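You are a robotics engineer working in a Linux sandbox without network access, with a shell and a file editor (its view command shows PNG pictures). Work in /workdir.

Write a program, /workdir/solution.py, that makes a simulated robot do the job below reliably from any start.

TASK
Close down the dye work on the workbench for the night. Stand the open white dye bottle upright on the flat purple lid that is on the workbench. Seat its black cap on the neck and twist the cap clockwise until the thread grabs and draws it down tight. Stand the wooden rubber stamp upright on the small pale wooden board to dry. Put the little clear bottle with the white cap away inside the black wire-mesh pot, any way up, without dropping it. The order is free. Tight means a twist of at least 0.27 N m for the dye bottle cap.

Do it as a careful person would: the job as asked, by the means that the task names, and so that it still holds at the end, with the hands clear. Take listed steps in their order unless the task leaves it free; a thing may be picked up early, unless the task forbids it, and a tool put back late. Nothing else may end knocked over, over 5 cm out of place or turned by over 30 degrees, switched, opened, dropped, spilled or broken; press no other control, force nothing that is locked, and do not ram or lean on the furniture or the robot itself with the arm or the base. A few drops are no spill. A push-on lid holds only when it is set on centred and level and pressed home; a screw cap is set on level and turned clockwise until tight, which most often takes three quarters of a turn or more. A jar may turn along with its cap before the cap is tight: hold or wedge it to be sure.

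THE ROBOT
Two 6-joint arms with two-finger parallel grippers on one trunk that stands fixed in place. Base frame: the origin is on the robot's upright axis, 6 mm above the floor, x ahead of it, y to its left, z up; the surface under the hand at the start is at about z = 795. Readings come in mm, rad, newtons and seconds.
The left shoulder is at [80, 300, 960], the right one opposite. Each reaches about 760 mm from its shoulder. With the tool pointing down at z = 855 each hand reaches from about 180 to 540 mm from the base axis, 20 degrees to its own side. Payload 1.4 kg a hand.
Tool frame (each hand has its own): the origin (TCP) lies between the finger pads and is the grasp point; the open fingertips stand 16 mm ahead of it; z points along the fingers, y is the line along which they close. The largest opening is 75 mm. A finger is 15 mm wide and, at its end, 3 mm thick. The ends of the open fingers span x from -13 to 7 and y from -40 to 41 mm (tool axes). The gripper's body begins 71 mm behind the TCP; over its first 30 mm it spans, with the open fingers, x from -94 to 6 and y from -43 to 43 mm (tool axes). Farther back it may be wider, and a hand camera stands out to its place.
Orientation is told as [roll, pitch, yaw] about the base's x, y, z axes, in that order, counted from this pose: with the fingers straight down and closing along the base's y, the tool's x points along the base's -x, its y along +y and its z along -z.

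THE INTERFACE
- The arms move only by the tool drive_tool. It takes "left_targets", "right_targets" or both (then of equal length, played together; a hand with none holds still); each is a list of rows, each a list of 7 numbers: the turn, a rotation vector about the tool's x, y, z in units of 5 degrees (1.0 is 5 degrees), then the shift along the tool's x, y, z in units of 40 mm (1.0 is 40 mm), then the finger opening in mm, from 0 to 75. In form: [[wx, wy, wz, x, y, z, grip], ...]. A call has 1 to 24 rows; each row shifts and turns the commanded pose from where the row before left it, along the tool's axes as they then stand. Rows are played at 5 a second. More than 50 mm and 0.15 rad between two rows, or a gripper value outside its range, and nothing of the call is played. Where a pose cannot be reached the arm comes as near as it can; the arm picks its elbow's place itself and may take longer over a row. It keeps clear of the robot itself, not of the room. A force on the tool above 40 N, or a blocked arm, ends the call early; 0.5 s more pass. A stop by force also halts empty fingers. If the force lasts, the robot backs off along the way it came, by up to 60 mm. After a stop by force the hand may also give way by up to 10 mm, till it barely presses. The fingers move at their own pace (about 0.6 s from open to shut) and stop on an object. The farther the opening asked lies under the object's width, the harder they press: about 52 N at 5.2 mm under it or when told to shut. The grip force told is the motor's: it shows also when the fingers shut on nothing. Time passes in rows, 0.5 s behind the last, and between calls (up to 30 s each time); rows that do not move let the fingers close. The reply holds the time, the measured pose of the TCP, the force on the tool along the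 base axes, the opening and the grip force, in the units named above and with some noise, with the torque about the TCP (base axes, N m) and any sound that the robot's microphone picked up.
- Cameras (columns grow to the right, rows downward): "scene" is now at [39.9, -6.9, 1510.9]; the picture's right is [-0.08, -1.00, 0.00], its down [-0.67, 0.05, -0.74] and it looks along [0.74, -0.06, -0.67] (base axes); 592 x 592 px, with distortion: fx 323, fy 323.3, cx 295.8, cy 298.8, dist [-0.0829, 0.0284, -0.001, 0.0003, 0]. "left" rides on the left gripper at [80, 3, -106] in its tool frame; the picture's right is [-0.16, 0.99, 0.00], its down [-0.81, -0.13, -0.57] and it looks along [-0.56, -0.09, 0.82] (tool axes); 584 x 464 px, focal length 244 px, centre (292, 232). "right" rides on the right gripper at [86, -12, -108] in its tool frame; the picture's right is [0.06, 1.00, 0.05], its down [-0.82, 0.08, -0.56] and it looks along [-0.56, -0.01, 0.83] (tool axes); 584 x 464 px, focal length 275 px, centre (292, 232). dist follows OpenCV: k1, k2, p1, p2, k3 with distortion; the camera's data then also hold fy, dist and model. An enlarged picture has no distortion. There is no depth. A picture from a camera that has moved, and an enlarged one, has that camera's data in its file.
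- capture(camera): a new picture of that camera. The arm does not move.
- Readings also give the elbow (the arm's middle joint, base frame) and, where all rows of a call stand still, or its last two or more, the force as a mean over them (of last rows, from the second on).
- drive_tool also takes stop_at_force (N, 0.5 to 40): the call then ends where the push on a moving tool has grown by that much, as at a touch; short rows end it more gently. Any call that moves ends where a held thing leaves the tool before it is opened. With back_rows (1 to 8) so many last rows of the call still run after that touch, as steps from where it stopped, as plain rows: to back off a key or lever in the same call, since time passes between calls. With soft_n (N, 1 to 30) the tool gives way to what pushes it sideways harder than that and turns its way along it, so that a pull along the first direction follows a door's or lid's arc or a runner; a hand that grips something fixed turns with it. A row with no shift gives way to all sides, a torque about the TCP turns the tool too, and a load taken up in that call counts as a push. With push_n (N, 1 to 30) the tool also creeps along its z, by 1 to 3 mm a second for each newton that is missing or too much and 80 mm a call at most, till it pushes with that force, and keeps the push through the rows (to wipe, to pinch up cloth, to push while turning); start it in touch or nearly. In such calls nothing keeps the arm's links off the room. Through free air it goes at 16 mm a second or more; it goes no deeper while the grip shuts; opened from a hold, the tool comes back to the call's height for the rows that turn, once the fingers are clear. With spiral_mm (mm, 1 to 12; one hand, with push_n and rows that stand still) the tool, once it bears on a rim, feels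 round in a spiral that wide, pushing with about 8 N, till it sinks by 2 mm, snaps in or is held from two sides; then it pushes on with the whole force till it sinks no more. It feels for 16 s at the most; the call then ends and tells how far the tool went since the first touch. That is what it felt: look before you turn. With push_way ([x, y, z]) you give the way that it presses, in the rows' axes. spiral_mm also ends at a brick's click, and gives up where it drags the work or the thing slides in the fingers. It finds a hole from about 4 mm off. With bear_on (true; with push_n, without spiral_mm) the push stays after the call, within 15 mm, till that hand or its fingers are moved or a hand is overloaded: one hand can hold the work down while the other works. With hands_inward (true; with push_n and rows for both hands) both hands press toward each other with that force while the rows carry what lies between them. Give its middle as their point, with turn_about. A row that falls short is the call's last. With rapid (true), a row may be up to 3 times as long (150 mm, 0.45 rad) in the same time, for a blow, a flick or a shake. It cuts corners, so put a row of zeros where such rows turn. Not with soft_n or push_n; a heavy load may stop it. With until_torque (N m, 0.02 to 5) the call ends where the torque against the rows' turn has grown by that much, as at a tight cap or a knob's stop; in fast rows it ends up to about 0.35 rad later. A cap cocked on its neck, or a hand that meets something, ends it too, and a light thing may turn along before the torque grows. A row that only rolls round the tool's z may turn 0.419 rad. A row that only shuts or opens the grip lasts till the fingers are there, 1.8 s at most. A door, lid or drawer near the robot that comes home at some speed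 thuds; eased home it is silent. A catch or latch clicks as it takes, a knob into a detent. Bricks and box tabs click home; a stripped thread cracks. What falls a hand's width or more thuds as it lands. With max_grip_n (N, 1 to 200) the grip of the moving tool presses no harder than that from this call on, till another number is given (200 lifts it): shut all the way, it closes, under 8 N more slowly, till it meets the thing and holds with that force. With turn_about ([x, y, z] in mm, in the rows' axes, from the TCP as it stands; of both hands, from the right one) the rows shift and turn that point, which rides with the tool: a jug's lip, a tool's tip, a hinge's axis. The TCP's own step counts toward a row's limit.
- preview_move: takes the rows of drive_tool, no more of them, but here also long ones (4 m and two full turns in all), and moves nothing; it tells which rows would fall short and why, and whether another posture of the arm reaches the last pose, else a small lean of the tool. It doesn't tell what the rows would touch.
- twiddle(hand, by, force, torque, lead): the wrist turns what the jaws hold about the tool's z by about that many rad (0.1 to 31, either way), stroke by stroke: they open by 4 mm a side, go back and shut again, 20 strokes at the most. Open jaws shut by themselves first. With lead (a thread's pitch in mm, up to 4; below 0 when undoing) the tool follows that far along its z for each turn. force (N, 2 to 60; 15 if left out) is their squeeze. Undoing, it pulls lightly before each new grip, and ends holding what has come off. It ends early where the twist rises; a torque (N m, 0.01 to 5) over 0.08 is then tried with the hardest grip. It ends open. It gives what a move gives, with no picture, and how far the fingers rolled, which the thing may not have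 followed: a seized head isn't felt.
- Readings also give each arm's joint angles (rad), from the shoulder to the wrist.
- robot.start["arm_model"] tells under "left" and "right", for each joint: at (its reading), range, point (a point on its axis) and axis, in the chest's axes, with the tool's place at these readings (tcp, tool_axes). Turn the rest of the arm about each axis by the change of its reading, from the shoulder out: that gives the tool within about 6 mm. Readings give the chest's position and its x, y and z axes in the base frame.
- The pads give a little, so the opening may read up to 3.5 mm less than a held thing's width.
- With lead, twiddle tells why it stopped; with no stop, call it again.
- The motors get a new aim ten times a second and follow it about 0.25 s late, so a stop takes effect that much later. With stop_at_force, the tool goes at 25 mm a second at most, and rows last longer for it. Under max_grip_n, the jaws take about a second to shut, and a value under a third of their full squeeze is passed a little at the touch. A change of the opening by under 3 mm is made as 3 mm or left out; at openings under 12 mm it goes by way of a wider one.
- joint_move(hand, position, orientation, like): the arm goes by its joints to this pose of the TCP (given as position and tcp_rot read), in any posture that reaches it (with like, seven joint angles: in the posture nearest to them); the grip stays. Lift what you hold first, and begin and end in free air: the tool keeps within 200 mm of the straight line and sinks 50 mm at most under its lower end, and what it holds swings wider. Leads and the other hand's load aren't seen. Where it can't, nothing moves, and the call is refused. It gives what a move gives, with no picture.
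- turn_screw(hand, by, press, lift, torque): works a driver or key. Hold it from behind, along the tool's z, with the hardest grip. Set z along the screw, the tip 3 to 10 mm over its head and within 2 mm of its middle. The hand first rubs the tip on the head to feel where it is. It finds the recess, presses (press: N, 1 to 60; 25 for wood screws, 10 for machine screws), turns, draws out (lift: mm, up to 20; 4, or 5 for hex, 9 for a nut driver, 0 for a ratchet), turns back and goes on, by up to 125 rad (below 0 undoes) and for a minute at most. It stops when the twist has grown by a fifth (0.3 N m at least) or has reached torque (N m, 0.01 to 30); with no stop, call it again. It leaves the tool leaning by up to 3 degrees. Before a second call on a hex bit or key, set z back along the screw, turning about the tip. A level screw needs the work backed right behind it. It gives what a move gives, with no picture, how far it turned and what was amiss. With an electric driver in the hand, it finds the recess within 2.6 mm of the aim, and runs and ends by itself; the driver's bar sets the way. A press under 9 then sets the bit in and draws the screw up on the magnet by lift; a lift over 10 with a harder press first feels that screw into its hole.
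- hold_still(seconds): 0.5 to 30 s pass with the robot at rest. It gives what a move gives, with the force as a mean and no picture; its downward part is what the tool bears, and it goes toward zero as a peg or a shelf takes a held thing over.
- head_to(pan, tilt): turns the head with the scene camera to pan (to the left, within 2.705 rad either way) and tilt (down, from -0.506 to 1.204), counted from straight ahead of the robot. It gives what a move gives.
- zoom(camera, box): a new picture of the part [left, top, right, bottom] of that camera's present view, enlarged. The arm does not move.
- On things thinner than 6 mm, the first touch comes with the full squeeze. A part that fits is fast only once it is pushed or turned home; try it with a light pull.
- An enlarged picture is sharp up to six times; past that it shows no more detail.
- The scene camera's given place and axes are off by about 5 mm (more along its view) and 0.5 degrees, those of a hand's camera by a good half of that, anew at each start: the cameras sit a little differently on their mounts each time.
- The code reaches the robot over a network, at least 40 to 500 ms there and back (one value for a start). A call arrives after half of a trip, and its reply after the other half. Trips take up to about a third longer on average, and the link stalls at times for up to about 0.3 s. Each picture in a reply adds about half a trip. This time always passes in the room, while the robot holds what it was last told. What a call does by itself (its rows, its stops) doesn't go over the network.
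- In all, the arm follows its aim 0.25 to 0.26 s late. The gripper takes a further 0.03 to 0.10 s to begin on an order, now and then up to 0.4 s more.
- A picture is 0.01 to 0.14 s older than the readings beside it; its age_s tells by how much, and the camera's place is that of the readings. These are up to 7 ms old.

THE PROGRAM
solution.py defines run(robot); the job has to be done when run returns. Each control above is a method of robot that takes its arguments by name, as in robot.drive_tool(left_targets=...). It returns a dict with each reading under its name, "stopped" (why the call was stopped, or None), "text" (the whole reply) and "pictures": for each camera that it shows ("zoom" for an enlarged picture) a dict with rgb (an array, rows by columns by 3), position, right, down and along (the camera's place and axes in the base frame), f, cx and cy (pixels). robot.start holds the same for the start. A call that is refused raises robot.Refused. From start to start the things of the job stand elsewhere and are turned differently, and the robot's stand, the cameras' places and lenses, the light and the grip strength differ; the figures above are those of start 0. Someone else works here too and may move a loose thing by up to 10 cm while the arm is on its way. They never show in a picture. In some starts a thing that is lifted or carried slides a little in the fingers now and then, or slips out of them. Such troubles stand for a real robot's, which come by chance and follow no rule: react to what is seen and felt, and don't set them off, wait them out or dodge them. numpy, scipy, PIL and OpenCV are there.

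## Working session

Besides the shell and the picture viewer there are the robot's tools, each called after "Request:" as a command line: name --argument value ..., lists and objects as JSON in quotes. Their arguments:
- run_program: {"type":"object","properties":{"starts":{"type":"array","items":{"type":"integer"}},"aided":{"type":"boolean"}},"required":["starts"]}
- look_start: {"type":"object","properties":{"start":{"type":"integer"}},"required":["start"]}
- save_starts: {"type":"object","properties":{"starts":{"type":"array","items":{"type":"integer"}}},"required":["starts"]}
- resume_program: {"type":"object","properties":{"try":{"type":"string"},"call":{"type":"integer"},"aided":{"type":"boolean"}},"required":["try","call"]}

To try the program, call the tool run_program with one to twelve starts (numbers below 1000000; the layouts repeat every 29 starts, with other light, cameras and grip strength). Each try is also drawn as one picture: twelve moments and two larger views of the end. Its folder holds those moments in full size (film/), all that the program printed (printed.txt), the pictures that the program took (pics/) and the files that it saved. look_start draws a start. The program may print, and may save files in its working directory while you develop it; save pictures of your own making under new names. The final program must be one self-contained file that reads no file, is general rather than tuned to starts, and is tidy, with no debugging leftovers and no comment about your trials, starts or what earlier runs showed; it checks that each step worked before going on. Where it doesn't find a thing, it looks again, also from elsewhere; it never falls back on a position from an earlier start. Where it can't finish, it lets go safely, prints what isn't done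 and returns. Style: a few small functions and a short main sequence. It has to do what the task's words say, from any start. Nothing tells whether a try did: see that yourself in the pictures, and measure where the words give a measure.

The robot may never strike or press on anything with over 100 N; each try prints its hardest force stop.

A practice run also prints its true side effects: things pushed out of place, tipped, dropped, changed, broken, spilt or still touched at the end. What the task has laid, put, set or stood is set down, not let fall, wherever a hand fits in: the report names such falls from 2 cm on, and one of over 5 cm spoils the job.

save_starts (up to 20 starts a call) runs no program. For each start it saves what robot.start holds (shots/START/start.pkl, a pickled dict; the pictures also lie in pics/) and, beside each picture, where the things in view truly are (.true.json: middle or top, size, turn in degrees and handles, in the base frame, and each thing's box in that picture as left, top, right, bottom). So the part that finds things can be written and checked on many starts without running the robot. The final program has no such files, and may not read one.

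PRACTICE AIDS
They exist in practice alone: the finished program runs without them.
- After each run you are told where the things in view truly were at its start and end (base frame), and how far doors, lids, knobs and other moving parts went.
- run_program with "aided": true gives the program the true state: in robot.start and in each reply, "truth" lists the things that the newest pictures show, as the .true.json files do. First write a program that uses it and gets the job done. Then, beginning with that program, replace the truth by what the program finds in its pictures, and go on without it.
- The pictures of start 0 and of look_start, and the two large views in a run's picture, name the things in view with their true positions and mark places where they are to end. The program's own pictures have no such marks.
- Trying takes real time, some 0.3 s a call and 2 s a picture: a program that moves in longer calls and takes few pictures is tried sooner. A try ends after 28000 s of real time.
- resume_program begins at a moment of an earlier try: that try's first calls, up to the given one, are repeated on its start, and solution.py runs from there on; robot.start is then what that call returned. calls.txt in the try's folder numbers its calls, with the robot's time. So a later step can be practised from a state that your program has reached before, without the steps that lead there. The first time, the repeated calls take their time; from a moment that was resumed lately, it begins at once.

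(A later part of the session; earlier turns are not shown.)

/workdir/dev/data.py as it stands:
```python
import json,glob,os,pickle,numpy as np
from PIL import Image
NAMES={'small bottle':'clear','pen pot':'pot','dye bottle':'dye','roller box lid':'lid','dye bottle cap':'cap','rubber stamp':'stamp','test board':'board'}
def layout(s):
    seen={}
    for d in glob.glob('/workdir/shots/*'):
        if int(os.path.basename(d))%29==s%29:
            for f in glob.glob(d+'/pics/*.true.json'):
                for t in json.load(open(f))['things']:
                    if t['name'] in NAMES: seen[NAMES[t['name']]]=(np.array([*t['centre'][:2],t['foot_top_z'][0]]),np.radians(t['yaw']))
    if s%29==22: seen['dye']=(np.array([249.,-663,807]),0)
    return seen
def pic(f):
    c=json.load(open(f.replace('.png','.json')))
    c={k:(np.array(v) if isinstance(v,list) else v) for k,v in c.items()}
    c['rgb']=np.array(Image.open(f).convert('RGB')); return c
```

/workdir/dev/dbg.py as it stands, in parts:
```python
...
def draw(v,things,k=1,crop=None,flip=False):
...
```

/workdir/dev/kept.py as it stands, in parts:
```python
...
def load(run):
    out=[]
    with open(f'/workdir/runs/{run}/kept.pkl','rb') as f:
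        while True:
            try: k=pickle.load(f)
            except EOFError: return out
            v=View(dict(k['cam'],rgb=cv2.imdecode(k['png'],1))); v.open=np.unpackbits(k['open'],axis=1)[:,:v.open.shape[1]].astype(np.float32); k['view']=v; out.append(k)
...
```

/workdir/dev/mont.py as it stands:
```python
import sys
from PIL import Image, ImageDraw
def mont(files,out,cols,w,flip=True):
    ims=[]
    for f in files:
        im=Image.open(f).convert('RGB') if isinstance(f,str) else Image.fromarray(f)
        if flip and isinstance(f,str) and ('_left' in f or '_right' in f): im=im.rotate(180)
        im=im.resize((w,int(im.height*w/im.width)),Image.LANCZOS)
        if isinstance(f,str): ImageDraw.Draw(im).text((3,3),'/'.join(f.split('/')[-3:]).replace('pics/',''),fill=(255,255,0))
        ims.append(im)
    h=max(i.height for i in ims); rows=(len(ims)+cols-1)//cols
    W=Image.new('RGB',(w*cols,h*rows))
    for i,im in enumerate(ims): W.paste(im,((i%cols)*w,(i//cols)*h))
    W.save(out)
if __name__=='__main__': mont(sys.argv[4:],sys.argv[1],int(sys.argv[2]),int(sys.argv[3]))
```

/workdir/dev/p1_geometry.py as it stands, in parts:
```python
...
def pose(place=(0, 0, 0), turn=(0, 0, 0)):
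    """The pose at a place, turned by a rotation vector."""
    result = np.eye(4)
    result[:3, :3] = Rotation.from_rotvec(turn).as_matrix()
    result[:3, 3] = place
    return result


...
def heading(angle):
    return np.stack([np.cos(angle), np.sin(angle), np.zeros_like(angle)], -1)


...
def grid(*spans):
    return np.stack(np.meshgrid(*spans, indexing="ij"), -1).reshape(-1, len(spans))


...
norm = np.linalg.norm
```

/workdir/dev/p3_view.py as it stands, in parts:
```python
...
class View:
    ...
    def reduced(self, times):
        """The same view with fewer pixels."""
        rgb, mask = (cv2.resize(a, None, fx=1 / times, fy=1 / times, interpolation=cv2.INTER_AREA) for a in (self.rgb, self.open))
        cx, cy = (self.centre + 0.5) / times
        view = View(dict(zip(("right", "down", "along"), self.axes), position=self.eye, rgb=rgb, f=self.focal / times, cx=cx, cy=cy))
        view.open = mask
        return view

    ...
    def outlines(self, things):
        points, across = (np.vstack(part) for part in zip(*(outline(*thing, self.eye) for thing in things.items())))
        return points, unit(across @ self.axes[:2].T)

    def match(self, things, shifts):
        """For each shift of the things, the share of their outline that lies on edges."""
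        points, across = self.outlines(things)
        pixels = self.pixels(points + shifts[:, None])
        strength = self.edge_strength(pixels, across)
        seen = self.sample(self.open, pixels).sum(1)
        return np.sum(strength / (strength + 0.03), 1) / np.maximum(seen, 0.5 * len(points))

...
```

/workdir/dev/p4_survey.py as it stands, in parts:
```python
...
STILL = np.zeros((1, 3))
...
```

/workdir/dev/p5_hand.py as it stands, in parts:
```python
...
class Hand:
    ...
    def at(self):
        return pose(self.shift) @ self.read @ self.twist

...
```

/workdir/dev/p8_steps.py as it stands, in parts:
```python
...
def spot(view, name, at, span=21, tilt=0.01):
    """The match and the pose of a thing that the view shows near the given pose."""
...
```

```bash
cd /workdir/dev; cat p8_steps.py job.py devlog.py build.py
```

```text
from p7_plan import *  #dev


# ------------------------------------------------------------------- looking

MOUTH = KINDS["dye"].height * UP


def calibrate(bench, hand):
    """Finds how the hand truly lies against its readings, from its view of all the things."""
    toward = bearing(np.mean([at[:3, 3] for at in bench.things.values()], 0) - hand.base)
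    travel(bench, hand, stance(hand.base * [1, 1, 0] + 320 * heading(toward) + (bench.level + 240) * UP, toward, rad(35)))
    view = hand.view()
    points, across = (part[::5] for part in view.outlines(bench.things))
    turns = rad(grid(np.arange(-10, 10, 0.5), np.arange(-8, 8, 0.5), np.arange(-7.5, 8, 1.5))) @ view.axes
    turned = (points - view.eye) @ Rotation.from_rotvec(-turns).as_matrix() + view.eye
    strength = view.edge_strength(view.pixels(turned), across)
    seen = about(view.eye, turns[np.sum(strength / (strength + 0.03), 1).argmax()])
    for reaches in ((8, 8, 6, 6, 4, 4, 3, 3), (3, 2, 2, 1.5, 1.5, 1.2, 1.2)):
        things = {name: seen @ at for name, at in bench.things.items()}
        seen = view.fit(things, hand.at[:3, 3], np.repeat([0.05, 8], 3), reaches) @ seen
    hand.correct(seen)
    log('cal', hand.side, view.match({n: seen @ a for n, a in bench.things.items()}, STILL)[0], np.degrees(turn_of(hand.twist)), hand.shift)  #dev


def spot(view, name, at, span=21, tilt=0.01):
    """The match and the pose of a thing that the view shows near the given pose."""
    rough = view.reduced(max(view.focal / norm(at[:3, 3] - view.eye) / 1.3, 1))
    steps = np.arange(-span, span + 0.1, 1.5)
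    shifts = grid(steps, steps, np.linspace(-span, span, 7)) @ view.axes
    at = pose(shifts[rough.match({name: at}, shifts).argmax()]) @ at
    for each in (rough, view):
        at = each.fit({name: at}, moved(at, UP * KINDS[name].height / 2), np.array([tilt, tilt, 0.03, 5, 5, 5])) @ at
    return view.match({name: at}, STILL)[0], at


def sight(bench, hand, name):
    """Checks that a thing is still in its place, and takes the hand's bearings from it."""
    expected, middle = bench.things[name], UP * KINDS[name].height * 0.8
    view = hand.view(moved(expected, middle) if name in ("cap", "clear") else None)
    match, at = spot(view, name, expected)
    miss = moved(at, middle) - moved(expected, middle)
    log('sight', name, match, miss, 'shift', hand.shift - miss); keep(view, name, at, expected)  #dev
    if match < 0.2 or norm(miss[:2]) > 16:
        raise Setback(f"the {name} is no longer where it was")
    hand.correct(pose(miss))


def displacement(view, name, expected):
    """How far beside its expected pose the head camera sees a thing; None where it is hidden."""
    shown = view.sample(view.open, view.pixels(outline(name, expected, view.eye)[0])[None]).mean()
    match, at = spot(view, name, expected, tilt=0.05)
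    log('displ', name, shown, match, view.on_level(view.pixels(at[:3, 3]), expected[2, 3]) - expected[:3, 3]); keep(view, name, at, expected)  #dev
    if shown < 0.35:
        return None
    if match < 0.25:
        raise Setback(f"the {name} is not where it should be")
    return view.on_level(view.pixels(at[:3, 3]), expected[2, 3]) - expected[:3, 3]


def aim_at(bench, hand, name, onto):
    """The shift that centres the held thing over its goal, as the head camera sees the two."""
    view = bench.close_up(onto)
    *arm, load = hand.bulk()
    for part in arm:
        view.hide(part)
    held = displacement(view, name, hand.at @ hand.load[name]) if onto == "pot" else None
    view.hide(load)
    goal = displacement(view, onto, bench.things[onto])
    if goal is not None and norm(goal) > 8:
        raise Setback(f"the {onto} is no longer where it was")
    return np.zeros(3) if held is None else -held


def cap_offset(bench, hand, cap):
    """The pose of the cap, sought near the given one, with the hand's bearings taken from the dye bottle."""
    view = hand.view(close_to=cap[:3, 3] - 18 * UP)
    cap_match, cap = spot(view, "cap", cap, 12, 0.04)
    keep(view, 'cap', cap, cap)  #dev
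    view.hide(skin("cap", cap))
    dye_match, dye = spot(view, "dye", bench.things["dye"], 18, 0.03)
    keep(view, 'dye', dye, bench.things["dye"]); T = _SPY[0].truth  #dev
    log('OFFSET', cap_match, dye_match, cap[:3, 3] - moved(dye, MOUTH), 'true', 'cap' in T and np.subtract(T['cap']['centre'], T['dye']['centre']) - 78.5 * UP, 'yaw', np.degrees(hand.now[3]), 'corr', moved(dye, MOUTH) - moved(bench.things["dye"], MOUTH))  #dev
    if min(cap_match, dye_match) < 0.25:
        raise Setback("the cap or the dye bottle is not where it should be")
    seen = pose(moved(dye, MOUTH) - bench.place("dye") - MOUTH)
    hand.correct(seen)
    return inv(seen) @ cap


# ------------------------------------------------------------- moving things

def pick(bench, hand, name, grasp):
    grip = GRIPS[name]
    hand.grip = min(grip.width + 32, OPEN)
    travel(bench, hand, backed(grasp, HOVER), within=10)
    sight(bench, hand, name)
    hand.go(backed(grasp, 45), pace=0.5, within=4)
    sight(bench, hand, name)
    hand.go(grasp, pace=0.4, within=2.5)
    hand.relax()
    hand.jaws(0, grip.force)
    if abs(hand.told("opening") + 1 - grip.width) > 5:
        raise Setback(f"the fingers missed the {name}")
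    hand.load = {name: inv(hand.at) @ bench.things.pop(name)}
    hand.go(raised(grasp, 15), pace=0.3)
    hand.go(raised(grasp, 30), pace=0.3, within=6)


def lower(hand, goal, step=4):
    """Goes down over the goal in small steps till what the hand holds rests on something."""
    while hand.now[2] > goal[2] - 30:
        height = hand.now[2]
        hand.go(raised(goal, height - step - goal[2]))
        if hand.lead[2] < -12 and height - hand.now[2] < 0.3 * step:
            break


def let_go(hand):
    """Opens the fingers and draws them back."""
    hand.relax()
    hand.jaws(min(hand.told("opening") + 32, OPEN))
    hand.load = {}
    hand.go(backed(hand.now, HOVER), pace=0.4)


def put(bench, hand, name, release, onto):
    above = 120 if onto == "pot" else 35
    travel(bench, hand, raised(release, above), within=5)
    if onto:
        release = release + stance(aim_at(bench, hand, name, onto))
        hand.go(raised(release, above - 10), within=4)
    hand.go(raised(release, 14), pace=0.3, within=4)
    lower(hand, release)
    log('lowered', hand.now[2] - release[2])  #dev
    expected = hand.at @ hand.load[name]
    let_go(hand)
    view = hand.view(moved(expected, UP * 122) if name == "clear" else None)
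    match, at = spot(view, name, expected)
    log('stands', name, match, at[:3, 3] - expected[:3, 3]); keep(view, name, at, expected)  #dev
    if match < 0.2:
        raise Setback(f"the {name} does not stand where it was put")
    bench.things[name] = pose([*at[:2, 3], release[2] - GRIPS[name].height], bearing(at[:3, 0]) * UP)


def carry_out(bench, plan, name, onto=None):
    log('PLAN', name, onto, plan.cost, plan.hand.side, plan.grasp[:3], np.degrees(plan.grasp[3:]), plan.release[:3], np.degrees(plan.release[3:]))  #dev
    pick(bench, plan.hand, name, plan.grasp)
    put(bench, plan.hand, name, plan.release, onto)


def bring(bench, hands, name, onto):
    """Stands a thing on or in another, by way of a place between the arms if neither reaches both."""
    def best_plan(place, support):
        return min((plan_transfer(bench, hand, name, place, support) for hand in hands), key=lambda plan: plan.cost)

    goal = bench.place(onto) + (4 if onto == "pot" else KINDS[onto].height) * UP
    plan = best_plan(goal, onto)
    if min(plan.hand.joint_room([plan.grasp, plan.release])) < 0:
        plan = best_plan(relay_spot(bench, hands, name), None)
        carry_out(bench, plan, name)
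        travel(bench, plan.hand, plan.hand.rest)
        plan = best_plan(goal, onto)
    carry_out(bench, plan, name, onto)
    bench.settled |= {name, onto}


# ------------------------------------------------------------------- capping

def hold_bottle(bench, hand):
    hold = hold_stance(hand, bench.place("dye"))
    hand.grip = OPEN
    travel(bench, hand, backed(hold, HOVER) + stance(70 * UP, 0, rad(-28)), within=10)
    sight(bench, hand, "dye")
    travel(bench, hand, backed(hold, 55), but=["dye"], within=3)
    hand.go(hold, pace=0.4, within=3)
    hand.relax()
    hand.jaws(0)
    if abs(hand.told("opening") + 2 - GRIPS["dye"].width) > 5:
        raise Setback("the fingers missed the dye bottle")


def seat_cap(bench, hand):
    """Centres the cap over the neck by sight and lowers it till it is seen to sit on the thread."""
    for _ in range(10):
        cap = cap_offset(bench, hand, hand.at @ hand.load["cap"])
        hand.load["cap"] = inv(hand.at) @ cap
        offset = cap[:3, 3] - bench.place("dye") - MOUTH
        if offset[2] < -4 and norm(offset[:2]) < 7:
            return
        centred = hand.now - stance(offset)
        if norm(offset[:2]) > 1.2 or offset[2] > 12:
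            hand.go(raised(centred, 6), within=0.8)
        else:
            lower(hand, centred, step=2.5)
    raise Setback("the cap does not go onto the neck")


def turn_cap(hand, centre, angle, rows, **options):
    """Turns clockwise about the upright through the centre. Returns why the arm stopped short, if it did."""
    turns = np.linspace(0, -angle, rows + 1)[1:]
    return hand.play([about(centre - hand.shift, turn * UP) @ hand.aim for turn in turns], **options)


def tighten(bench, hand, holder):
    """Turns the cap stroke by stroke till both arms feel well over the twist that is asked for."""
    start, held = hand.now, hand.load.pop("cap")
    for _ in range(12):
        centre = hand.now[:3] + GRIPS["cap"].short * heading(hand.now[3])
        if turn_cap(hand, centre, STROKE, 16, until_torque=0.5):
            turn_cap(hand, centre, rad(9), 8)
            log('TORQUE', hand.told("torque"), hand.reply[f"{holder.side}_torque"])  #dev
            if hand.told("torque")[2] > 0.5 and hand.reply[f"{holder.side}_torque"][2] < -0.2:
                return
        hand.relax()
        hand.jaws(60)
        hand.go(raised(start, hand.now[2] - start[2]), within=2.5)
        cap = cap_offset(bench, hand, hand.at @ held)
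        hand.go(hand.now + stance(cap[:3, 3] - (hand.at @ held)[:3, 3]), within=2)
        hand.jaws(0, 42)
        hand.play([pose(-8 * UP) @ hand.aim])
    raise Setback("the cap does not get tight")


def close_dye(bench, hands):
    left, right = hands
    place = work_spot(bench, left, right)
    if norm(place - bench.place("dye")) > 25:
        carry_out(bench, plan_transfer(bench, right, "dye", place, None), "dye")
    checkpoint('spot', bench, *hands)  #dev
    grasp = cap_grasp(bench, right)
    log('PLAN cap', grasp[:3], np.degrees(grasp[3:]))  #dev
    pick(bench, right, "cap", grasp)
    over = stroke_stances(left, bench.place("dye"), grasp[4], 177)[0]
    travel(bench, right, raised(over, 10), within=6)
    hold_bottle(bench, left)
    right.go(over, within=3)
    checkpoint('over', bench, *hands)  #dev
    seat_cap(bench, right)
    bench.settled.add("cap")
    tighten(bench, right, left)
    let_go(right)
    let_go(left)
    travel(bench, left, left.rest)


# ----------------------------------------------------------------------- job

def run(robot):
    robot = Spy(robot)  #dev
    hands = [Hand(robot, side) for side in ("left", "right")]
    for hand in hands:
        hand.go(raised(hand.now, 90), hand.rest)
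    bench = Bench(robot)
    bench.survey()
    for hand in hands:
        calibrate(bench, hand)
        travel(bench, hand, hand.rest)
    steps = [lambda: bring(bench, hands, "stamp", "board"), lambda: bring(bench, hands, "clear", "pot"),
             lambda: close_dye(bench, hands), lambda: bring(bench, hands, "dye", "lid")]
    for i, step in enumerate(steps):
        checkpoint(f's{i}', bench, *hands)
        try:
            step()
        except Setback as e:
            log('SETBACK', e); print(e)
            for c in ('left', 'right', 'scene'): robot.capture(camera=c)
            return
        for hand in hands:
            travel(bench, hand, hand.rest)
        bench.survey()


# dev logging
_LOG = open("log.txt", "w")
np.set_printoptions(precision=1, suppress=True, linewidth=220)
_SHORT = {'small bottle':'clear','pen pot':'pot','dye bottle':'dye','roller box lid':'lid','dye bottle cap':'cap','rubber stamp':'stamp','test board':'board'}
def log(*a):
    print(*[round(float(x), 2) if isinstance(x, (float, np.floating)) else x for x in a], file=_LOG, flush=True)
class Spy:
    def __init__(s, robot): s._r = robot; s.start = robot.start; s.Refused = robot.Refused; s.n = 0; s.truth = {}; s.shown = {}; _SPY.append(s)
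    def __getattr__(s, name):
        def call(**k):
            r = getattr(s._r, name)(**k); s.n += 1
            for h in ('left', 'right'):
                if h + '_targets' in k or k.get('hand') == h:
                    o = {a: b for a, b in k.items() if not a.endswith('targets')}
                    extra = [l for l in r['text'].split('\n') if not l.startswith(('left_', 'right_', 'time', 'chest', 'head', 'left joints', 'right joints'))]
                    log(f"  #{s.n} t{r['time']} {h[0]} n{len(k.get(h + '_targets', []))}", np.array(r[h + '_position']), np.degrees(r[h + '_tcp_rot']), 'F', np.array(r[h + '_contact_force']), 'T', r[h + '_torque'], 'g', r[h + '_opening'], r[h + '_finger_force'], o or '', extra or '')
            if name in ('capture', 'zoom'):
                news = []
                for t in r.get('truth') or []:
                    n = _SHORT.get(t['name'])
                    if n:
                        s.truth[n] = t; d = f"{n}{[int(x) for x in t['centre']]} y{t.get('yaw')} t{t.get('tilt')}"
                        if s.shown.get(n) != d: s.shown[n] = d; news.append(d)
                log(f"  #{s.n} {name} {k['camera']}", *news)
            return r
        return call
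import pickle, os
_KEPT = []
def keep(view, name, at, expected):
    _KEPT.append(dict(n=_SPY[0].n, name=name, at=at.copy(), expected=expected.copy(), open=np.packbits(view.open > 0, axis=1), png=cv2.imencode('.png', view.rgb)[1],
                      cam=dict(position=view.eye, right=view.axes[0], down=view.axes[1], along=view.axes[2], f=view.focal, cx=view.centre[0] + .5, cy=view.centre[1] + .5)))
    with open('kept.pkl', 'ab') as f: pickle.dump(_KEPT.pop(), f)
_SPY = []
def checkpoint(tag, *objs):
    log('CHECKPOINT', tag, _SPY[0].n)
    pickle.dump((_SPY[0].n, _SPY[0].start, [(type(o).__name__, {k: ((v.eye, v.axes) if k == 'head' else v) for k, v in o.__dict__.items() if k != 'robot'}) for o in objs]), open(f'cp_{tag}.pkl', 'wb'))
def restore(robot, path):
    robot.n, robot.start, objs = pickle.load(open('/workdir/runs/' + path, 'rb')); out = []
    for cls, d in objs:
        o = object.__new__(globals()[cls]); o.__dict__.update(d); o.robot = robot; out.append(o)
        if 'head' in d: o.head = namedtuple('H', 'eye axes')(*d['head'])
    return out
import sys,re,glob,os
os.chdir('/workdir/dev')
final='--final' in sys.argv
files=sorted(glob.glob('p[0-9]_*.py'))+([] if final else ['devlog.py'])+[a for a in sys.argv[1:] if a!='--final']
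out=''
for f in files:
    for l in open(f):
        if '#dev' in l and (final or l.startswith('from p')): continue
        out+=l
compile(out,'s','exec')
open('/workdir/solution.py','w').write(out)
```

```bash
cd /workdir; cat dev/lg; echo; dev/lg 020_start1 "^[a-su-zA-Z]|heard|stopped" 170 | tail -22; echo; tail -22 runs/020_start1/log.txt | cut -c1-220
```

```text
#!/bin/sh
grep -E "$2" /workdir/runs/$1/log.txt | sed 's/  */ /g; s/\[ /[/g; s/\.0\([],]\)/\1/g; s/,//g' | cut -c1-${3:-220}

survey dye 0.76 clear 0.53 cap 0.90 pot 0.76 stamp 0.57 lid 0.77 board 0.77
cal left 0.69 [-0. -3.5 -1.1] [-7.9 4.1 10.9]
cal right 0.63 [1.6 -2.6 -4.5] [7.6 14.2 10.4]
CHECKPOINT s0 12
PLAN stamp board 3.54 left [561. 247.3 863.5] [24. 65.] [685.1 327.8 872.5] [50.5 65. ]
sight stamp 0.62 [2.3 4.8 1.2] shift [-10.2 -0.8 9.8]
sight stamp 0.6 [1.1 -2.9 -2.5] shift [-11.3 2.1 12.2]
displ board 0.34 0.32 [1.5 -0.4 0. ]
lowered 7.16
stands stamp 0.54 [-1.5 1. 1.1]
survey dye 0.76 clear 0.53 cap 0.90 pot 0.75 lid 0.77
CHECKPOINT s1 48
PLAN clear None 0.0 left [552.1 345.5 942.5] [5.3 53. ] [540.5 148.4 942.5] [-17.5 53. ]
sight clear 0.51 [-5.9 -6.6 0.3] shift [-5.4 8.7 11.9]
sight clear 0.56 [0.7 -1.6 0.1] shift [-6.1 10.3 11.8]
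lowered 0.16
stands clear 0.54 [1.1 4.1 0.4]
PLAN clear pot 0.11 right [542.9 152.7 942.5] [43.1 56. ] [591.5 -287. 946.5] [7.4 56. ]
sight clear 0.59 [3.3 -10.3 1.3] shift [4.3 24.5 9. ]
sight clear 0.6 [-0.2 -0.1 -0.3] shift [4.5 24.6 9.4]
SETBACK the fingers missed the clear

PLAN clear pot 0.11 right [542.9 152.7 942.5] [43.1 56. ] [ 591.5 -287.   946.5] [ 7.4 56. ]
travel right 2.65 [488. 102. 993.]
  #75 t130.9 r n13 [477.2  89.  984.2] [  8.  -54.   35.2] F [-6.  -3.5 -1.5] T [0.05, -0.04, 0.02] g 60.1 0.0  
   miss [ 3.6 -1.6 -1.8] [-0.2  0.9 -0.2] lead [ 3.  -1.3 -3.8]
  #76 zoom right
sight clear 0.59 [  3.3 -10.3   1.3] shift [ 4.3 24.5  9. ]
  #77 t133.0 r n5 [513.2 101.4 959.6] [  7.3 -53.1  35.7] F [-5.  -3.6 -1. ] T [0.05, -0.09, -0.01] g 60.1 0.0  
   miss [-1.8  1.3 -1. ] [-0.4 -0.   0. ] lead [ 1.5 -0.3 -4.9]
  #78 zoom right
sight clear 0.6 [-0.2 -0.1 -0.3] shift [ 4.5 24.6  9.4]
  #79 t135.2 r n6 [540.6 126.9 935.6] [  7.4 -53.3  35.5] F [-6.6 -6.5 -1.1] T [0.06, -0.05, -0.02] g 60.1 0.1  
   miss [-2.1  1.2 -2.5] [-0.5  0.2 -0.1] lead [ 0.1  0.6 -5.8]
  #80 t136.5 r n3 [539.3 128.4 936.1] [  8.1 -53.3  35.5] F [-1.8 -1.4  1.5] T [-0.06, 0.0, 0.0] g 60.1 0.2  
   miss [-0.8 -0.3 -3. ] [ 0.3  0.2 -0.1] lead [-0.8  0.3 -8.8]
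  #81 t137.7 r n3 [537.6 128.7 932.5] [  7.9 -53.1  35.8] F [2.7 1.7 2. ] T [0.02, 0.06, 0.02] g 60.1 0.1  
   miss [ 0.9 -0.6  0.6] [ 0.3 -0.   0.1] lead [ 0.  -0.4 -8.2]
  #82 t138.6 r n1 [538.  128.2 932.7] [  8.  -53.1  35.6] F [1.6 2.  0.4] T [-0.04, 0.0, 0.05] g 60.1 0.1  
  #83 t141.6 r n4 [538.4 127.7 932.6] [  8.  -53.2  35.6] F [3.5 2.  1.6] T [-0.03, 0.02, 0.0] g 37.7 15.3 {'max_grip_n': 20} 
SETBACK the fingers missed the clear
  #84 capture left clear[538, 138, 878] y67.0 t1
  #85 capture right
  #86 capture scene
```

```bash
cd /workdir; dev/lg 020_start2 "^[a-su-zA-Z]|heard|stopped" 170 | tail -14; echo; dev/lg 020_start15 "^[a-su-zA-Z]|heard|stopped" 170 | tail -16; cat dev/kept.py
```

```text
stands clear 0.52 [0.2 -1.6 1.9]
PLAN clear pot 0.0 right [556. 30.6 944. ] [33.7 53. ] [533.5 -357.5 948. ] [-6.9 53. ]
sight clear 0.53 [-5.5 9.6 8.9] shift [9. -11.7 -12.8]
sight clear 0.58 [-1.3 3.2 0.2] shift [10.4 -14.9 -13. ]
displ clear 0.47 0.37 [-9.9 18. 0. ]
displ pot 0.87 0.73 [0. 0.7 0. ]
lowered -2.34
stands clear 0.54 [-0. -3.2 2. ]
survey dye 0.75 cap 0.88 lid 0.75
CHECKPOINT s2 121
spots -260:23.0 -141:13.8 -121:6.2 -101:4.7 -81:25.5
PLAN dye None 0.08 right [597.5 -219.1 888. ] [-3.4 56. ] [538.7 -100.8 888. ] [22.6 56. ]
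sight dye 0.65 [5.6 -16.2 -2. ] shift [4.7 1.3 -11. ]
SETBACK the dye is no longer where it was

spots -273:19.6 -253:14.8 -233:11.5 -213:9.2 -193:8.1 -173:9.0 -153:14.3
PLAN dye None 0.09 right [615.9 -168.5 887.7] [7.3 56. ] [563.1 -193.3 887.7] [12. 56.]
sight dye 0.71 [5.6 -13. 0.4] shift [-6.5 2.5 2.9]
sight dye 0.74 [-0.6 1.2 -0.5] shift [-5.9 1.3 3.4]
lowered 0.79
stands dye 0.72 [-1.4 1. 1. ]
CHECKPOINT spot 142
PLAN cap [694.2 -33.9 819.7] [22.8 53. ]
sight cap 0.83 [-1.7 4. 1.2] shift [-4.1 -2.7 2.2]
sight cap 0.74 [-2.7 1.3 0.6] shift [-1.5 -4. 1.7]
sight dye 0.74 [1.2 -7.1 4.6] shift [9.5 6.2 -19.6]
CHECKPOINT over 172
OFFSET 0.56 0.62 [-1.7 1.2 14.7] true [-4. -8. 16.5] yaw 63.77 corr [-1.1 2.9 -2.8]
OFFSET 0.84 0.59 [-3.8 -10.6 6.4] true [-3. -9. 6.5] yaw 63.89 corr [0. -0.4 0.5]
OFFSET 0.84 0.13 [5.2 2.7 -15.3] true [0. 0. -0.5] yaw 63.91 corr [-6.1 -2.4 14.4]
SETBACK the cap or the dye bottle is not where it should be
import sys
from dbg import *
def load(run):
    out=[]
    with open(f'/workdir/runs/{run}/kept.pkl','rb') as f:
        while True:
            try: k=pickle.load(f)
            except EOFError: return out
            v=View(dict(k['cam'],rgb=cv2.imdecode(k['png'],1))); v.open=np.unpackbits(k['open'],axis=1)[:,:v.open.shape[1]].astype(np.float32); k['view']=v; out.append(k)
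def show(k,crop=1.6):
    v=k['view']; u=View(dict(k['cam'],rgb=np.where(v.open[...,None]>0,v.rgb,v.rgb*[.8,.8,.8]+[40,0,0]).astype(np.uint8)))
    size=np.ptp(v.pixels(v.outlines({k['name']:k['at']})[0]),axis=0).max()
    im=np.ascontiguousarray(draw(u,{k['name']:k['at']},k=max(1,380/size/crop),crop=crop,flip=v.axes[1][2]>0)); im=cv2.resize(im,(380,380),interpolation=cv2.INTER_AREA)
    cv2.putText(im,f"{k['n']} {k['name']}",(4,16),0,.55,(255,255,0),1,cv2.LINE_AA); return im
if __name__=='__main__':
    K=load(sys.argv[1]); sel=sys.argv[2:]
    ims=[show(k) for k in K if not sel or str(k['n']) in sel or k['name'] in sel]
    mont(ims,'/tmp/m.png',min(len(ims),4),380 if len(ims)<=8 else 300)
```

```bash
cd /workdir; ls runs/020_start1/pics | tail -8; ls runs/020_start15/pics | tail -8; python3 dev/mont.py /tmp/a.png 2 580 runs/020_start1/pics/*85*right.png runs/020_start1/pics/*84*left.png 2>&1 | tail -1; grep -h "max_grip_n': 20}" runs/020_*/log.txt | cut -c1-200; cd dev; python3 t12.py 020_start15 2>&1 | tail -3; cat t12.py
```

```text
098_zoom.json
098_zoom.png
105_left.json
105_left.png
106_right.json
106_right.png
107_scene.json
107_scene.png
228_zoom.json
228_zoom.png
229_left.json
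229_left.png
230_right.json
230_right.png
231_scene.json
231_scene.png
FileNotFoundError: [Errno 2] No such file or directory: 'runs/020_start1/pics/*85*right.png'
  #56 t94.6 l n4 [559.9 334.6 931.3] [  1.3 -50.    3.3] F [0.7 0.7 0.5] T [0.0, 0.01, -0.05] g 27.3 16.0 {'max_grip_n': 20} 
  #83 t141.6 r n4 [538.4 127.7 932.6] [  8.  -53.2  35.6] F [3.5 2.  1.6] T [-0.03, 0.02, 0.0] g 37.7 15.3 {'max_grip_n': 20} 
  #52 t92.6 r n4 [ 688.4 -202.   944.2] [  2.8 -52.6   5.7] F [ 9.5 -0.1  2.3] T [0.02, 0.06, 0.01] g 28.3 15.9 {'max_grip_n': 20} 
  #50 t103.7 l n4 [647.1 423.5 960.2] [ -1.9 -56.1  13. ] F [-1.3 -0.9  0.5] T [0.0, -0.08, 0.02] g 28.1 18.9 {'max_grip_n': 20} 
  #83 t164.0 r n4 [570.9 -43.7 939.1] [ -3.1 -68.4  22.5] F [1.2 0.6 0.5] T [0.0, 0.03, -0.01] g 27.4 17.3 {'max_grip_n': 20} 
  #62 t126.3 l n4 [674.9 337.2 948.9] [  2.8 -54.6   2. ] F [3.3 0.1 0.3] T [0.0, -0.01, 0.02] g 27.8 15.9 {'max_grip_n': 20} 
  #90 t182.8 r n4 [546.6  44.5 957.9] [ -4.7 -56.6  39.2] F [-2.6 -1.4  0.9] T [0.02, -0.01, -0.02] g 27.5 16.0 {'max_grip_n': 20} 
  File "/workdir/dev/mont.py", line 11, in mont
    h=max(i.height for i in ims); rows=(len(ims)+cols-1)//cols
ValueError: max() iterable argument is empty
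from kept import *
K=load(sys.argv[1]); K=[k for k in K if k['view'].focal>500]
ims=[draw(a['view'],{'cap':a['at'],'dye':b['at']},flip=True) for a,b in zip(K[::2],K[1::2])]
mont([ims[int(i)] for i in sys.argv[2:]],'/tmp/m.png',2,640)
```

```bash
cd /workdir; python3 dev/mont.py /tmp/a.png 2 580 runs/020_start1/pics/106_right.png runs/020_start1/pics/105_left.png runs/020_start15/pics/228_zoom.png runs/020_start15/pics/229_left.png; cd dev; python3 kept.py 020_start15 dye cap
```

```text
(no output)
```

View /tmp/a.png

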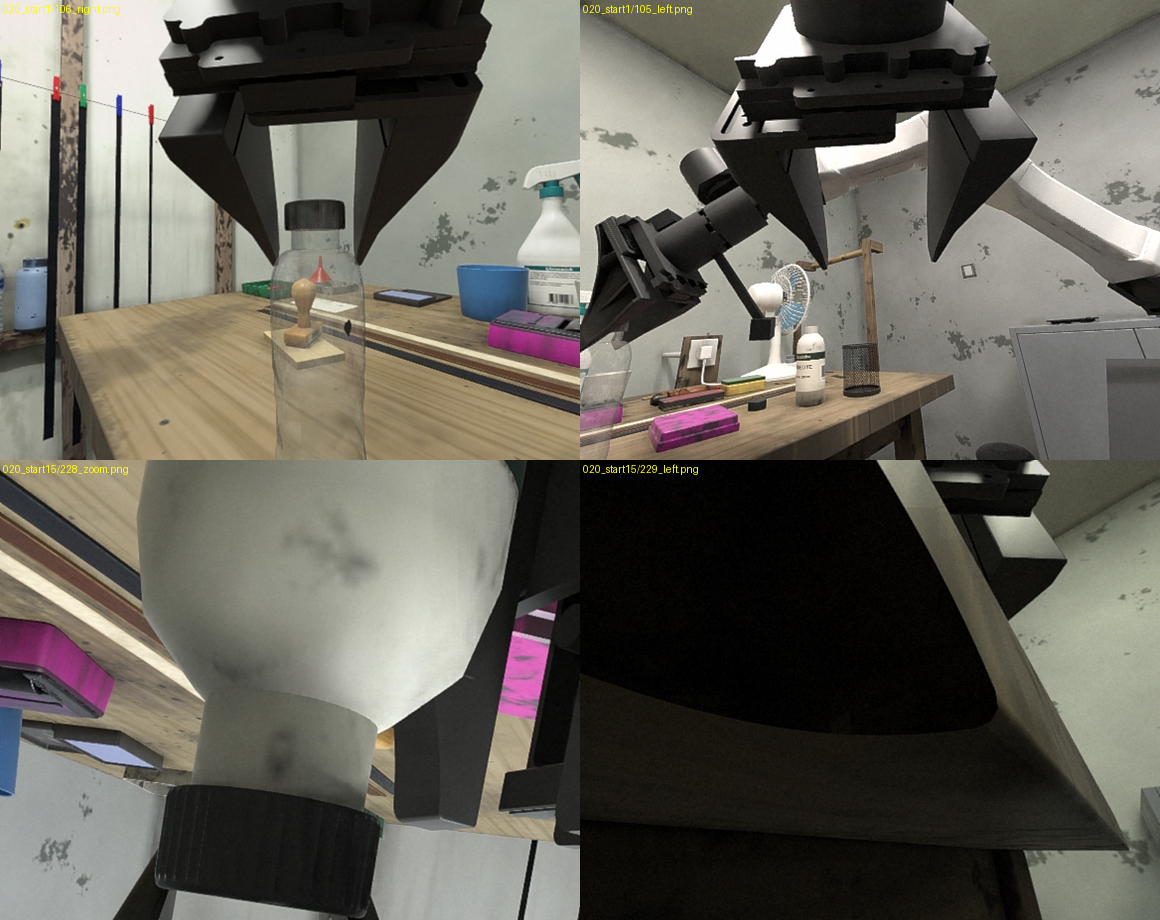

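View /tmp/m.png

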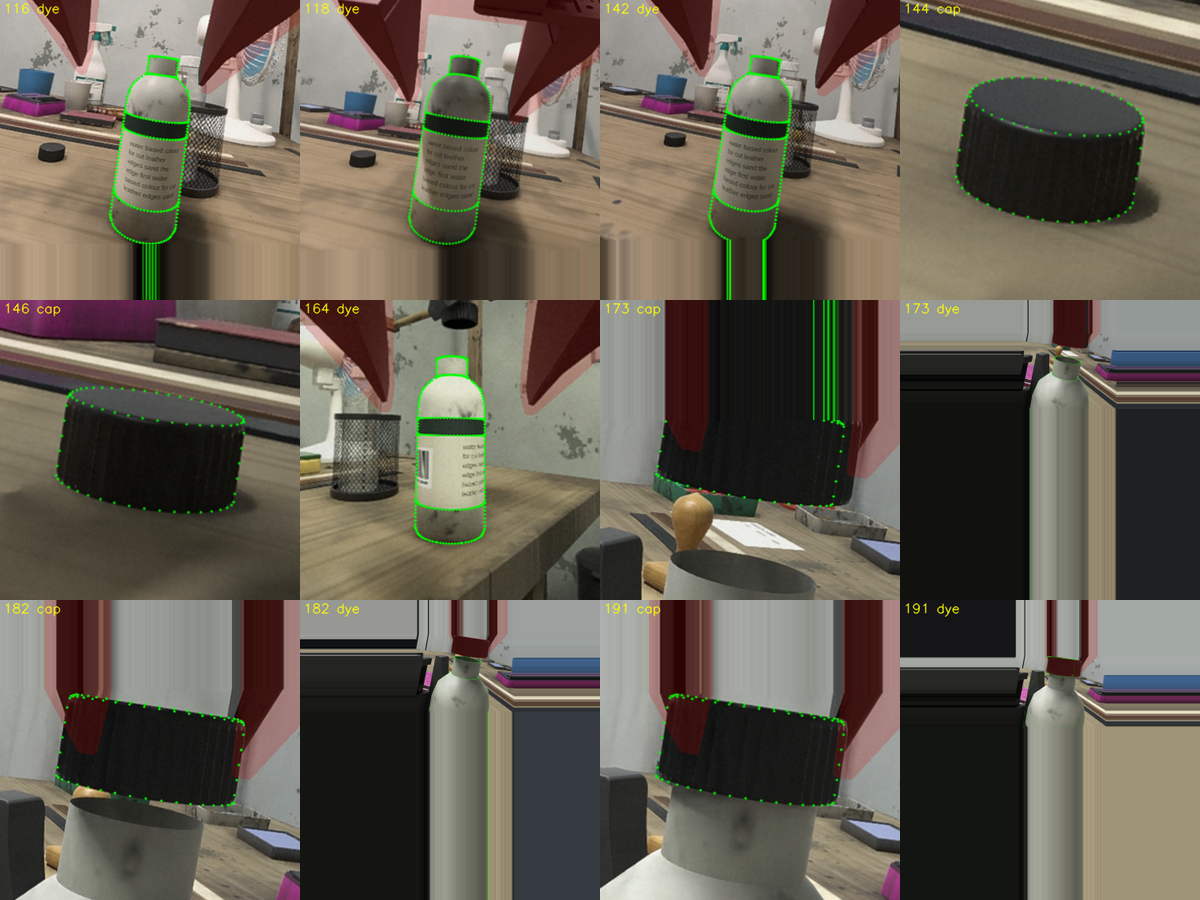

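```bash
cd /workdir/dev; cat dbg.py; cat > t16.py <<'E'
from kept import *
from p8_steps import spot
K=load('020_start15'); ims=[]
for k in K:
    if k['name']=='dye' and k['n']>170:
        v=k['view']; at=k['expected']
        rough=v.reduced(max(v.focal/norm(at[:3,3]-v.eye)/1.3,1)); print(v.focal, norm(at[:3,3]-v.eye), rough.rgb.shape)
        steps=np.arange(-18,18.1,1.5); sh=grid(steps,steps,np.linspace(-18,18,7)); m=rough.match({'dye':at},sh@v.axes)
        for i in np.argsort(-m)[:4]: print(sh[i],m[i].round(2))
        print('at 0',rough.match({'dye':at},STILL), len(v.outlines({'dye':at})[0]))
        ims.append(draw(v,{'dye':at},flip=True)); ims.append(draw(v,{'dye':k['at']},flip=True))
mont(ims[2:],'/tmp/m.png',2,560)
E
python3 t16.py
```

```text
from p3_view import *
from data import *
from mont import mont
np.set_printoptions(precision=2,suppress=True,linewidth=200)
def draw(v,things,k=1,crop=None,flip=False):
    im=cv2.resize(v.rgb,None,fx=k,fy=k,interpolation=cv2.INTER_CUBIC)
    px=(v.pixels(v.outlines(things)[0])+.5)*k-.5
    for u,w in px:
        if abs(u)<5000 and abs(w)<5000: cv2.circle(im,(int(u*16),int(w*16)),16,(0,255,0),-1,cv2.LINE_AA,4)
    if crop:
        c=(px.min(0)+px.max(0))/2; h=np.ptp(px,axis=0).max()/2*crop
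        im=cv2.getRectSubPix(im,(int(2*h),int(2*h)),tuple(c))
    return im[::-1,::-1] if flip else im
import lib0
def truepose(c,T,tcp):
    v=View(c); things={n:pose(P,y*UP) for n,(P,y) in T.items()}
    things={n:a for n,a in things.items() if (a[:3,3]-v.eye)@v.axes[2]>40 and np.all(np.abs(v.pixels(a[:3,3])-v.centre)<v.centre+40)}
    pts,ac=v.outlines(things)
    g=grid(np.arange(-8,8,.4),np.arange(-5,5,.4),np.arange(-4,4.1,1.)); Rs=Rotation.from_rotvec(rad(g)@v.axes).as_matrix()
    px=v.pixels(np.einsum('kij,nj->kni',Rs,pts[::3]-v.eye)+v.eye); st=v.edge_strength(px,ac[::3]); m=(st/(st+.03)).mean(1)
    best=None
    for k in np.argsort(-m)[[0,2,5,10,20]]:
        D=about(v.eye,rad(g[k])@v.axes)
        for re in ((8,8,6,6,4,4,3,3),(3,2,2,1.5,1.5,1.2,1.2)):
            D=v.fit({n:D@a for n,a in things.items()},tcp,np.array([.05]*3+[8]*3),re)@D
        sc=v.match({n:D@a for n,a in things.items()},np.zeros((1,3)))[0]
        if best is None or sc>best[0]: best=sc,D
    return best[0],best[1],v,things
862.5 222.7375442776114 (156, 196, 3)
[ 3.  -1.5  0. ] 0.55
[ 3. -3.  6.] 0.53
[ 4.5 -3.   6. ] 0.48
[ 4.5 -4.5 12. ] 0.47Traceback (most recent call last):
  File "/workdir/dev/t16.py", line 10, in <module>
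    print('at 0',rough.match({'dye':at},STILL), len(v.outlines({'dye':at})[0]))
                                        ^^^^^
NameError: name 'STILL' is not defined
```

View /tmp/m.png

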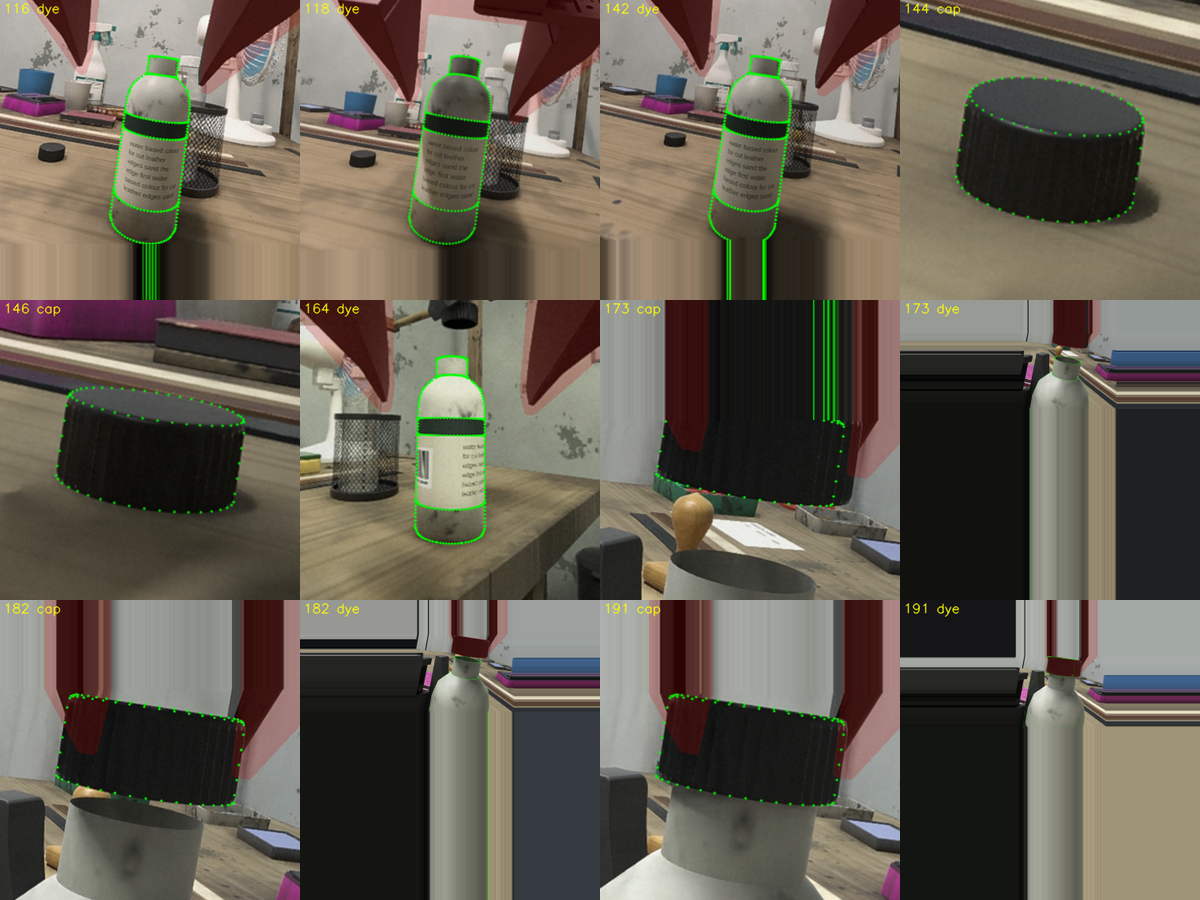

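```bash
cd /workdir/dev; sed -i 's/from p8_steps import spot/from p8_steps import spot, STILL/' t16.py; python3 t16.py
```

```text
862.5 222.7375442776114 (156, 196, 3)
[ 3.  -1.5  0. ] 0.55
[ 3. -3.  6.] 0.53
[ 4.5 -3.   6. ] 0.48
[ 4.5 -4.5 12. ] 0.47
at 0 [0.2] 348
862.5 219.23976543387468 (153, 193, 3)
[0. 0. 0.] 0.47
[1.5 0.  6. ] 0.47
[ 1.5 -1.5 12. ] 0.46
[ 0.  -1.5  6. ] 0.46
at 0 [0.47] 344
862.5 206.5416036969496 (144, 182, 3)
[-1.5 15.  -6. ] 0.39
[ 0. 15. -6.] 0.36
[ 0. 15.  0.] 0.35
[ 4.5 15.  18. ] 0.35
at 0 [0.13] 340
```

View /tmp/m.png

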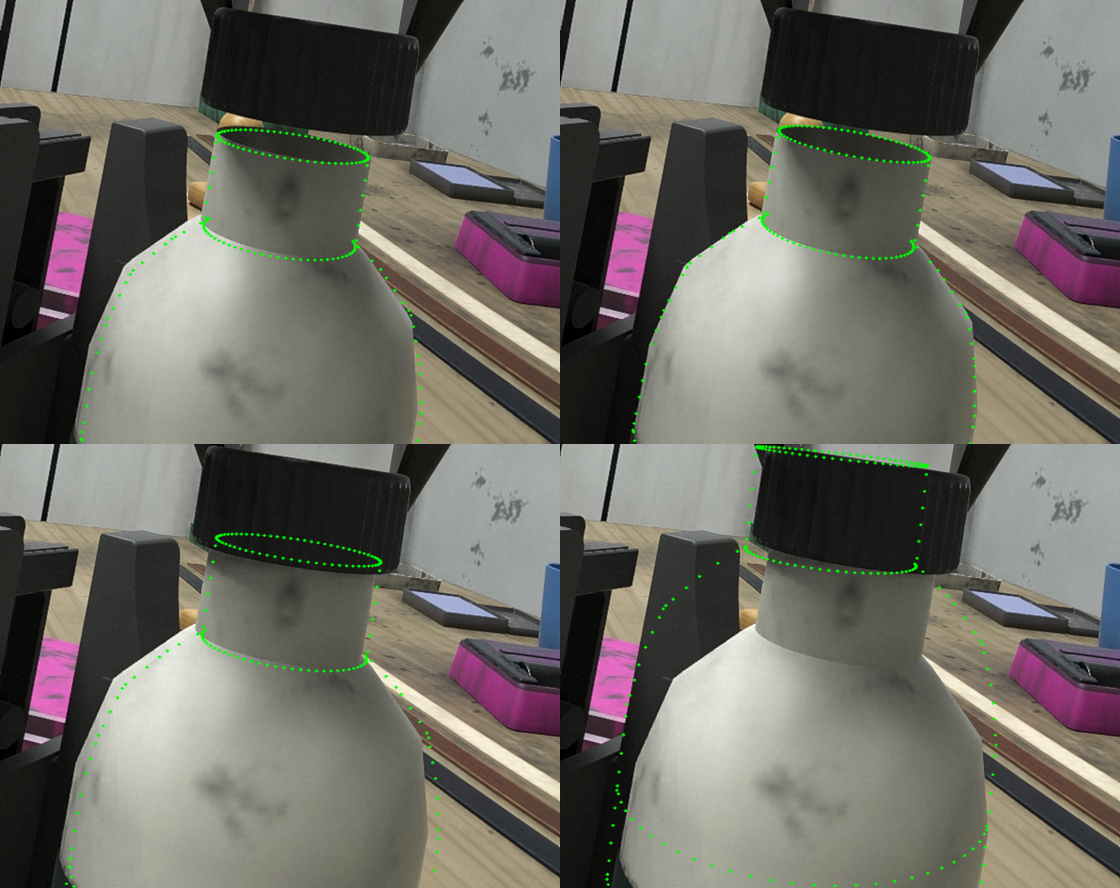

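```bash
cd /workdir/dev; ls ../runs/*/kept.pkl | tr '\n' ' '; echo; grep -h "^sight" ../runs/01[5-9]*/log.txt ../runs/020*/log.txt | awk '{print $2,$3}' | sort | awk '{a[$1]=a[$1]" "$2} END{for(k in a) print k,a[k]}'; cat > t17.py <<'E'
from kept import *
from p8_steps import spot, STILL
import glob, collections
rng=np.random.default_rng(0); res=collections.defaultdict(list)
for f in sorted(glob.glob('/workdir/runs/020*/kept.pkl')):
    run=f.split('/')[3]; kinds=[l.split()[0] for l in open(f.replace('kept.pkl','log.txt')) for _ in range(2 if l.startswith('OFFSET') else 1) if l.startswith(('sight','displ','OFFSET','stands'))]
    for kind,k in zip(kinds,load(run)):
        if kind!='sight': continue
        for _ in range(6):
            d=heading(rng.uniform(0,6.3))*rng.uniform(30,100)
            m,at=spot(k['view'],k['name'],pose(d)@k['at'])
            err=norm(at[:3,3]-k['at'][:3,3]); miss=at[:3,3]-k['at'][:3,3]-d
            if err>8: res[k['name']].append((round(m,2),int(err),int(norm(miss))))
for n,r in res.items(): print(n,len(r),[tuple(map(float,x)) for x in sorted(r)[::-1][:8]])
E
python3 t17.py
```

```text
../runs/012_start0/kept.pkl ../runs/015_start0/kept.pkl ../runs/017_start1/kept.pkl ../runs/018_start1/kept.pkl ../runs/019_start1/kept.pkl ../runs/020_start1/kept.pkl ../runs/020_start13/kept.pkl ../runs/020_start15/kept.pkl ../runs/020_start2/kept.pkl 
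cap  0.74 0.78 0.79 0.8 0.83 0.84
board  0.52 0.67
dye  0.6 0.65 0.65 0.65 0.66 0.67 0.68 0.71 0.73 0.74 0.74 0.76
clear  0.28 0.5 0.5 0.5 0.51 0.53 0.53 0.53 0.55 0.56 0.56 0.57 0.58 0.58 0.58 0.58 0.59 0.6 0.6 0.64
stamp  0.57 0.57 0.6 0.6 0.6 0.6 0.61 0.61 0.61 0.61 0.62 0.62 0.69 0.7
stamp 43 [(0.48, 62.0, 37.0), (0.48, 20.0, 32.0), (0.47, 26.0, 34.0), (0.47, 26.0, 32.0), (0.33, 96.0, 24.0), (0.33, 83.0, 34.0), (0.33, 33.0, 20.0), (0.32, 111.0, 33.0)]
clear 72 [(0.4, 34.0, 29.0), (0.39, 56.0, 28.0), (0.39, 34.0, 28.0), (0.39, 30.0, 40.0), (0.36, 83.0, 27.0), (0.36, 24.0, 37.0), (0.35, 79.0, 34.0), (0.35, 49.0, 35.0)]
dye 49 [(0.39, 74.0, 21.0), (0.38, 23.0, 32.0), (0.37, 119.0, 30.0), (0.37, 86.0, 1.0), (0.37, 85.0, 22.0), (0.37, 78.0, 20.0), (0.37, 78.0, 17.0), (0.37, 78.0, 16.0)]
cap 22 [(0.56, 98.0, 19.0), (0.51, 9.0, 29.0), (0.48, 66.0, 29.0), (0.47, 60.0, 25.0), (0.46, 44.0, 24.0), (0.43, 58.0, 21.0), (0.42, 120.0, 35.0), (0.38, 53.0, 22.0)]
```

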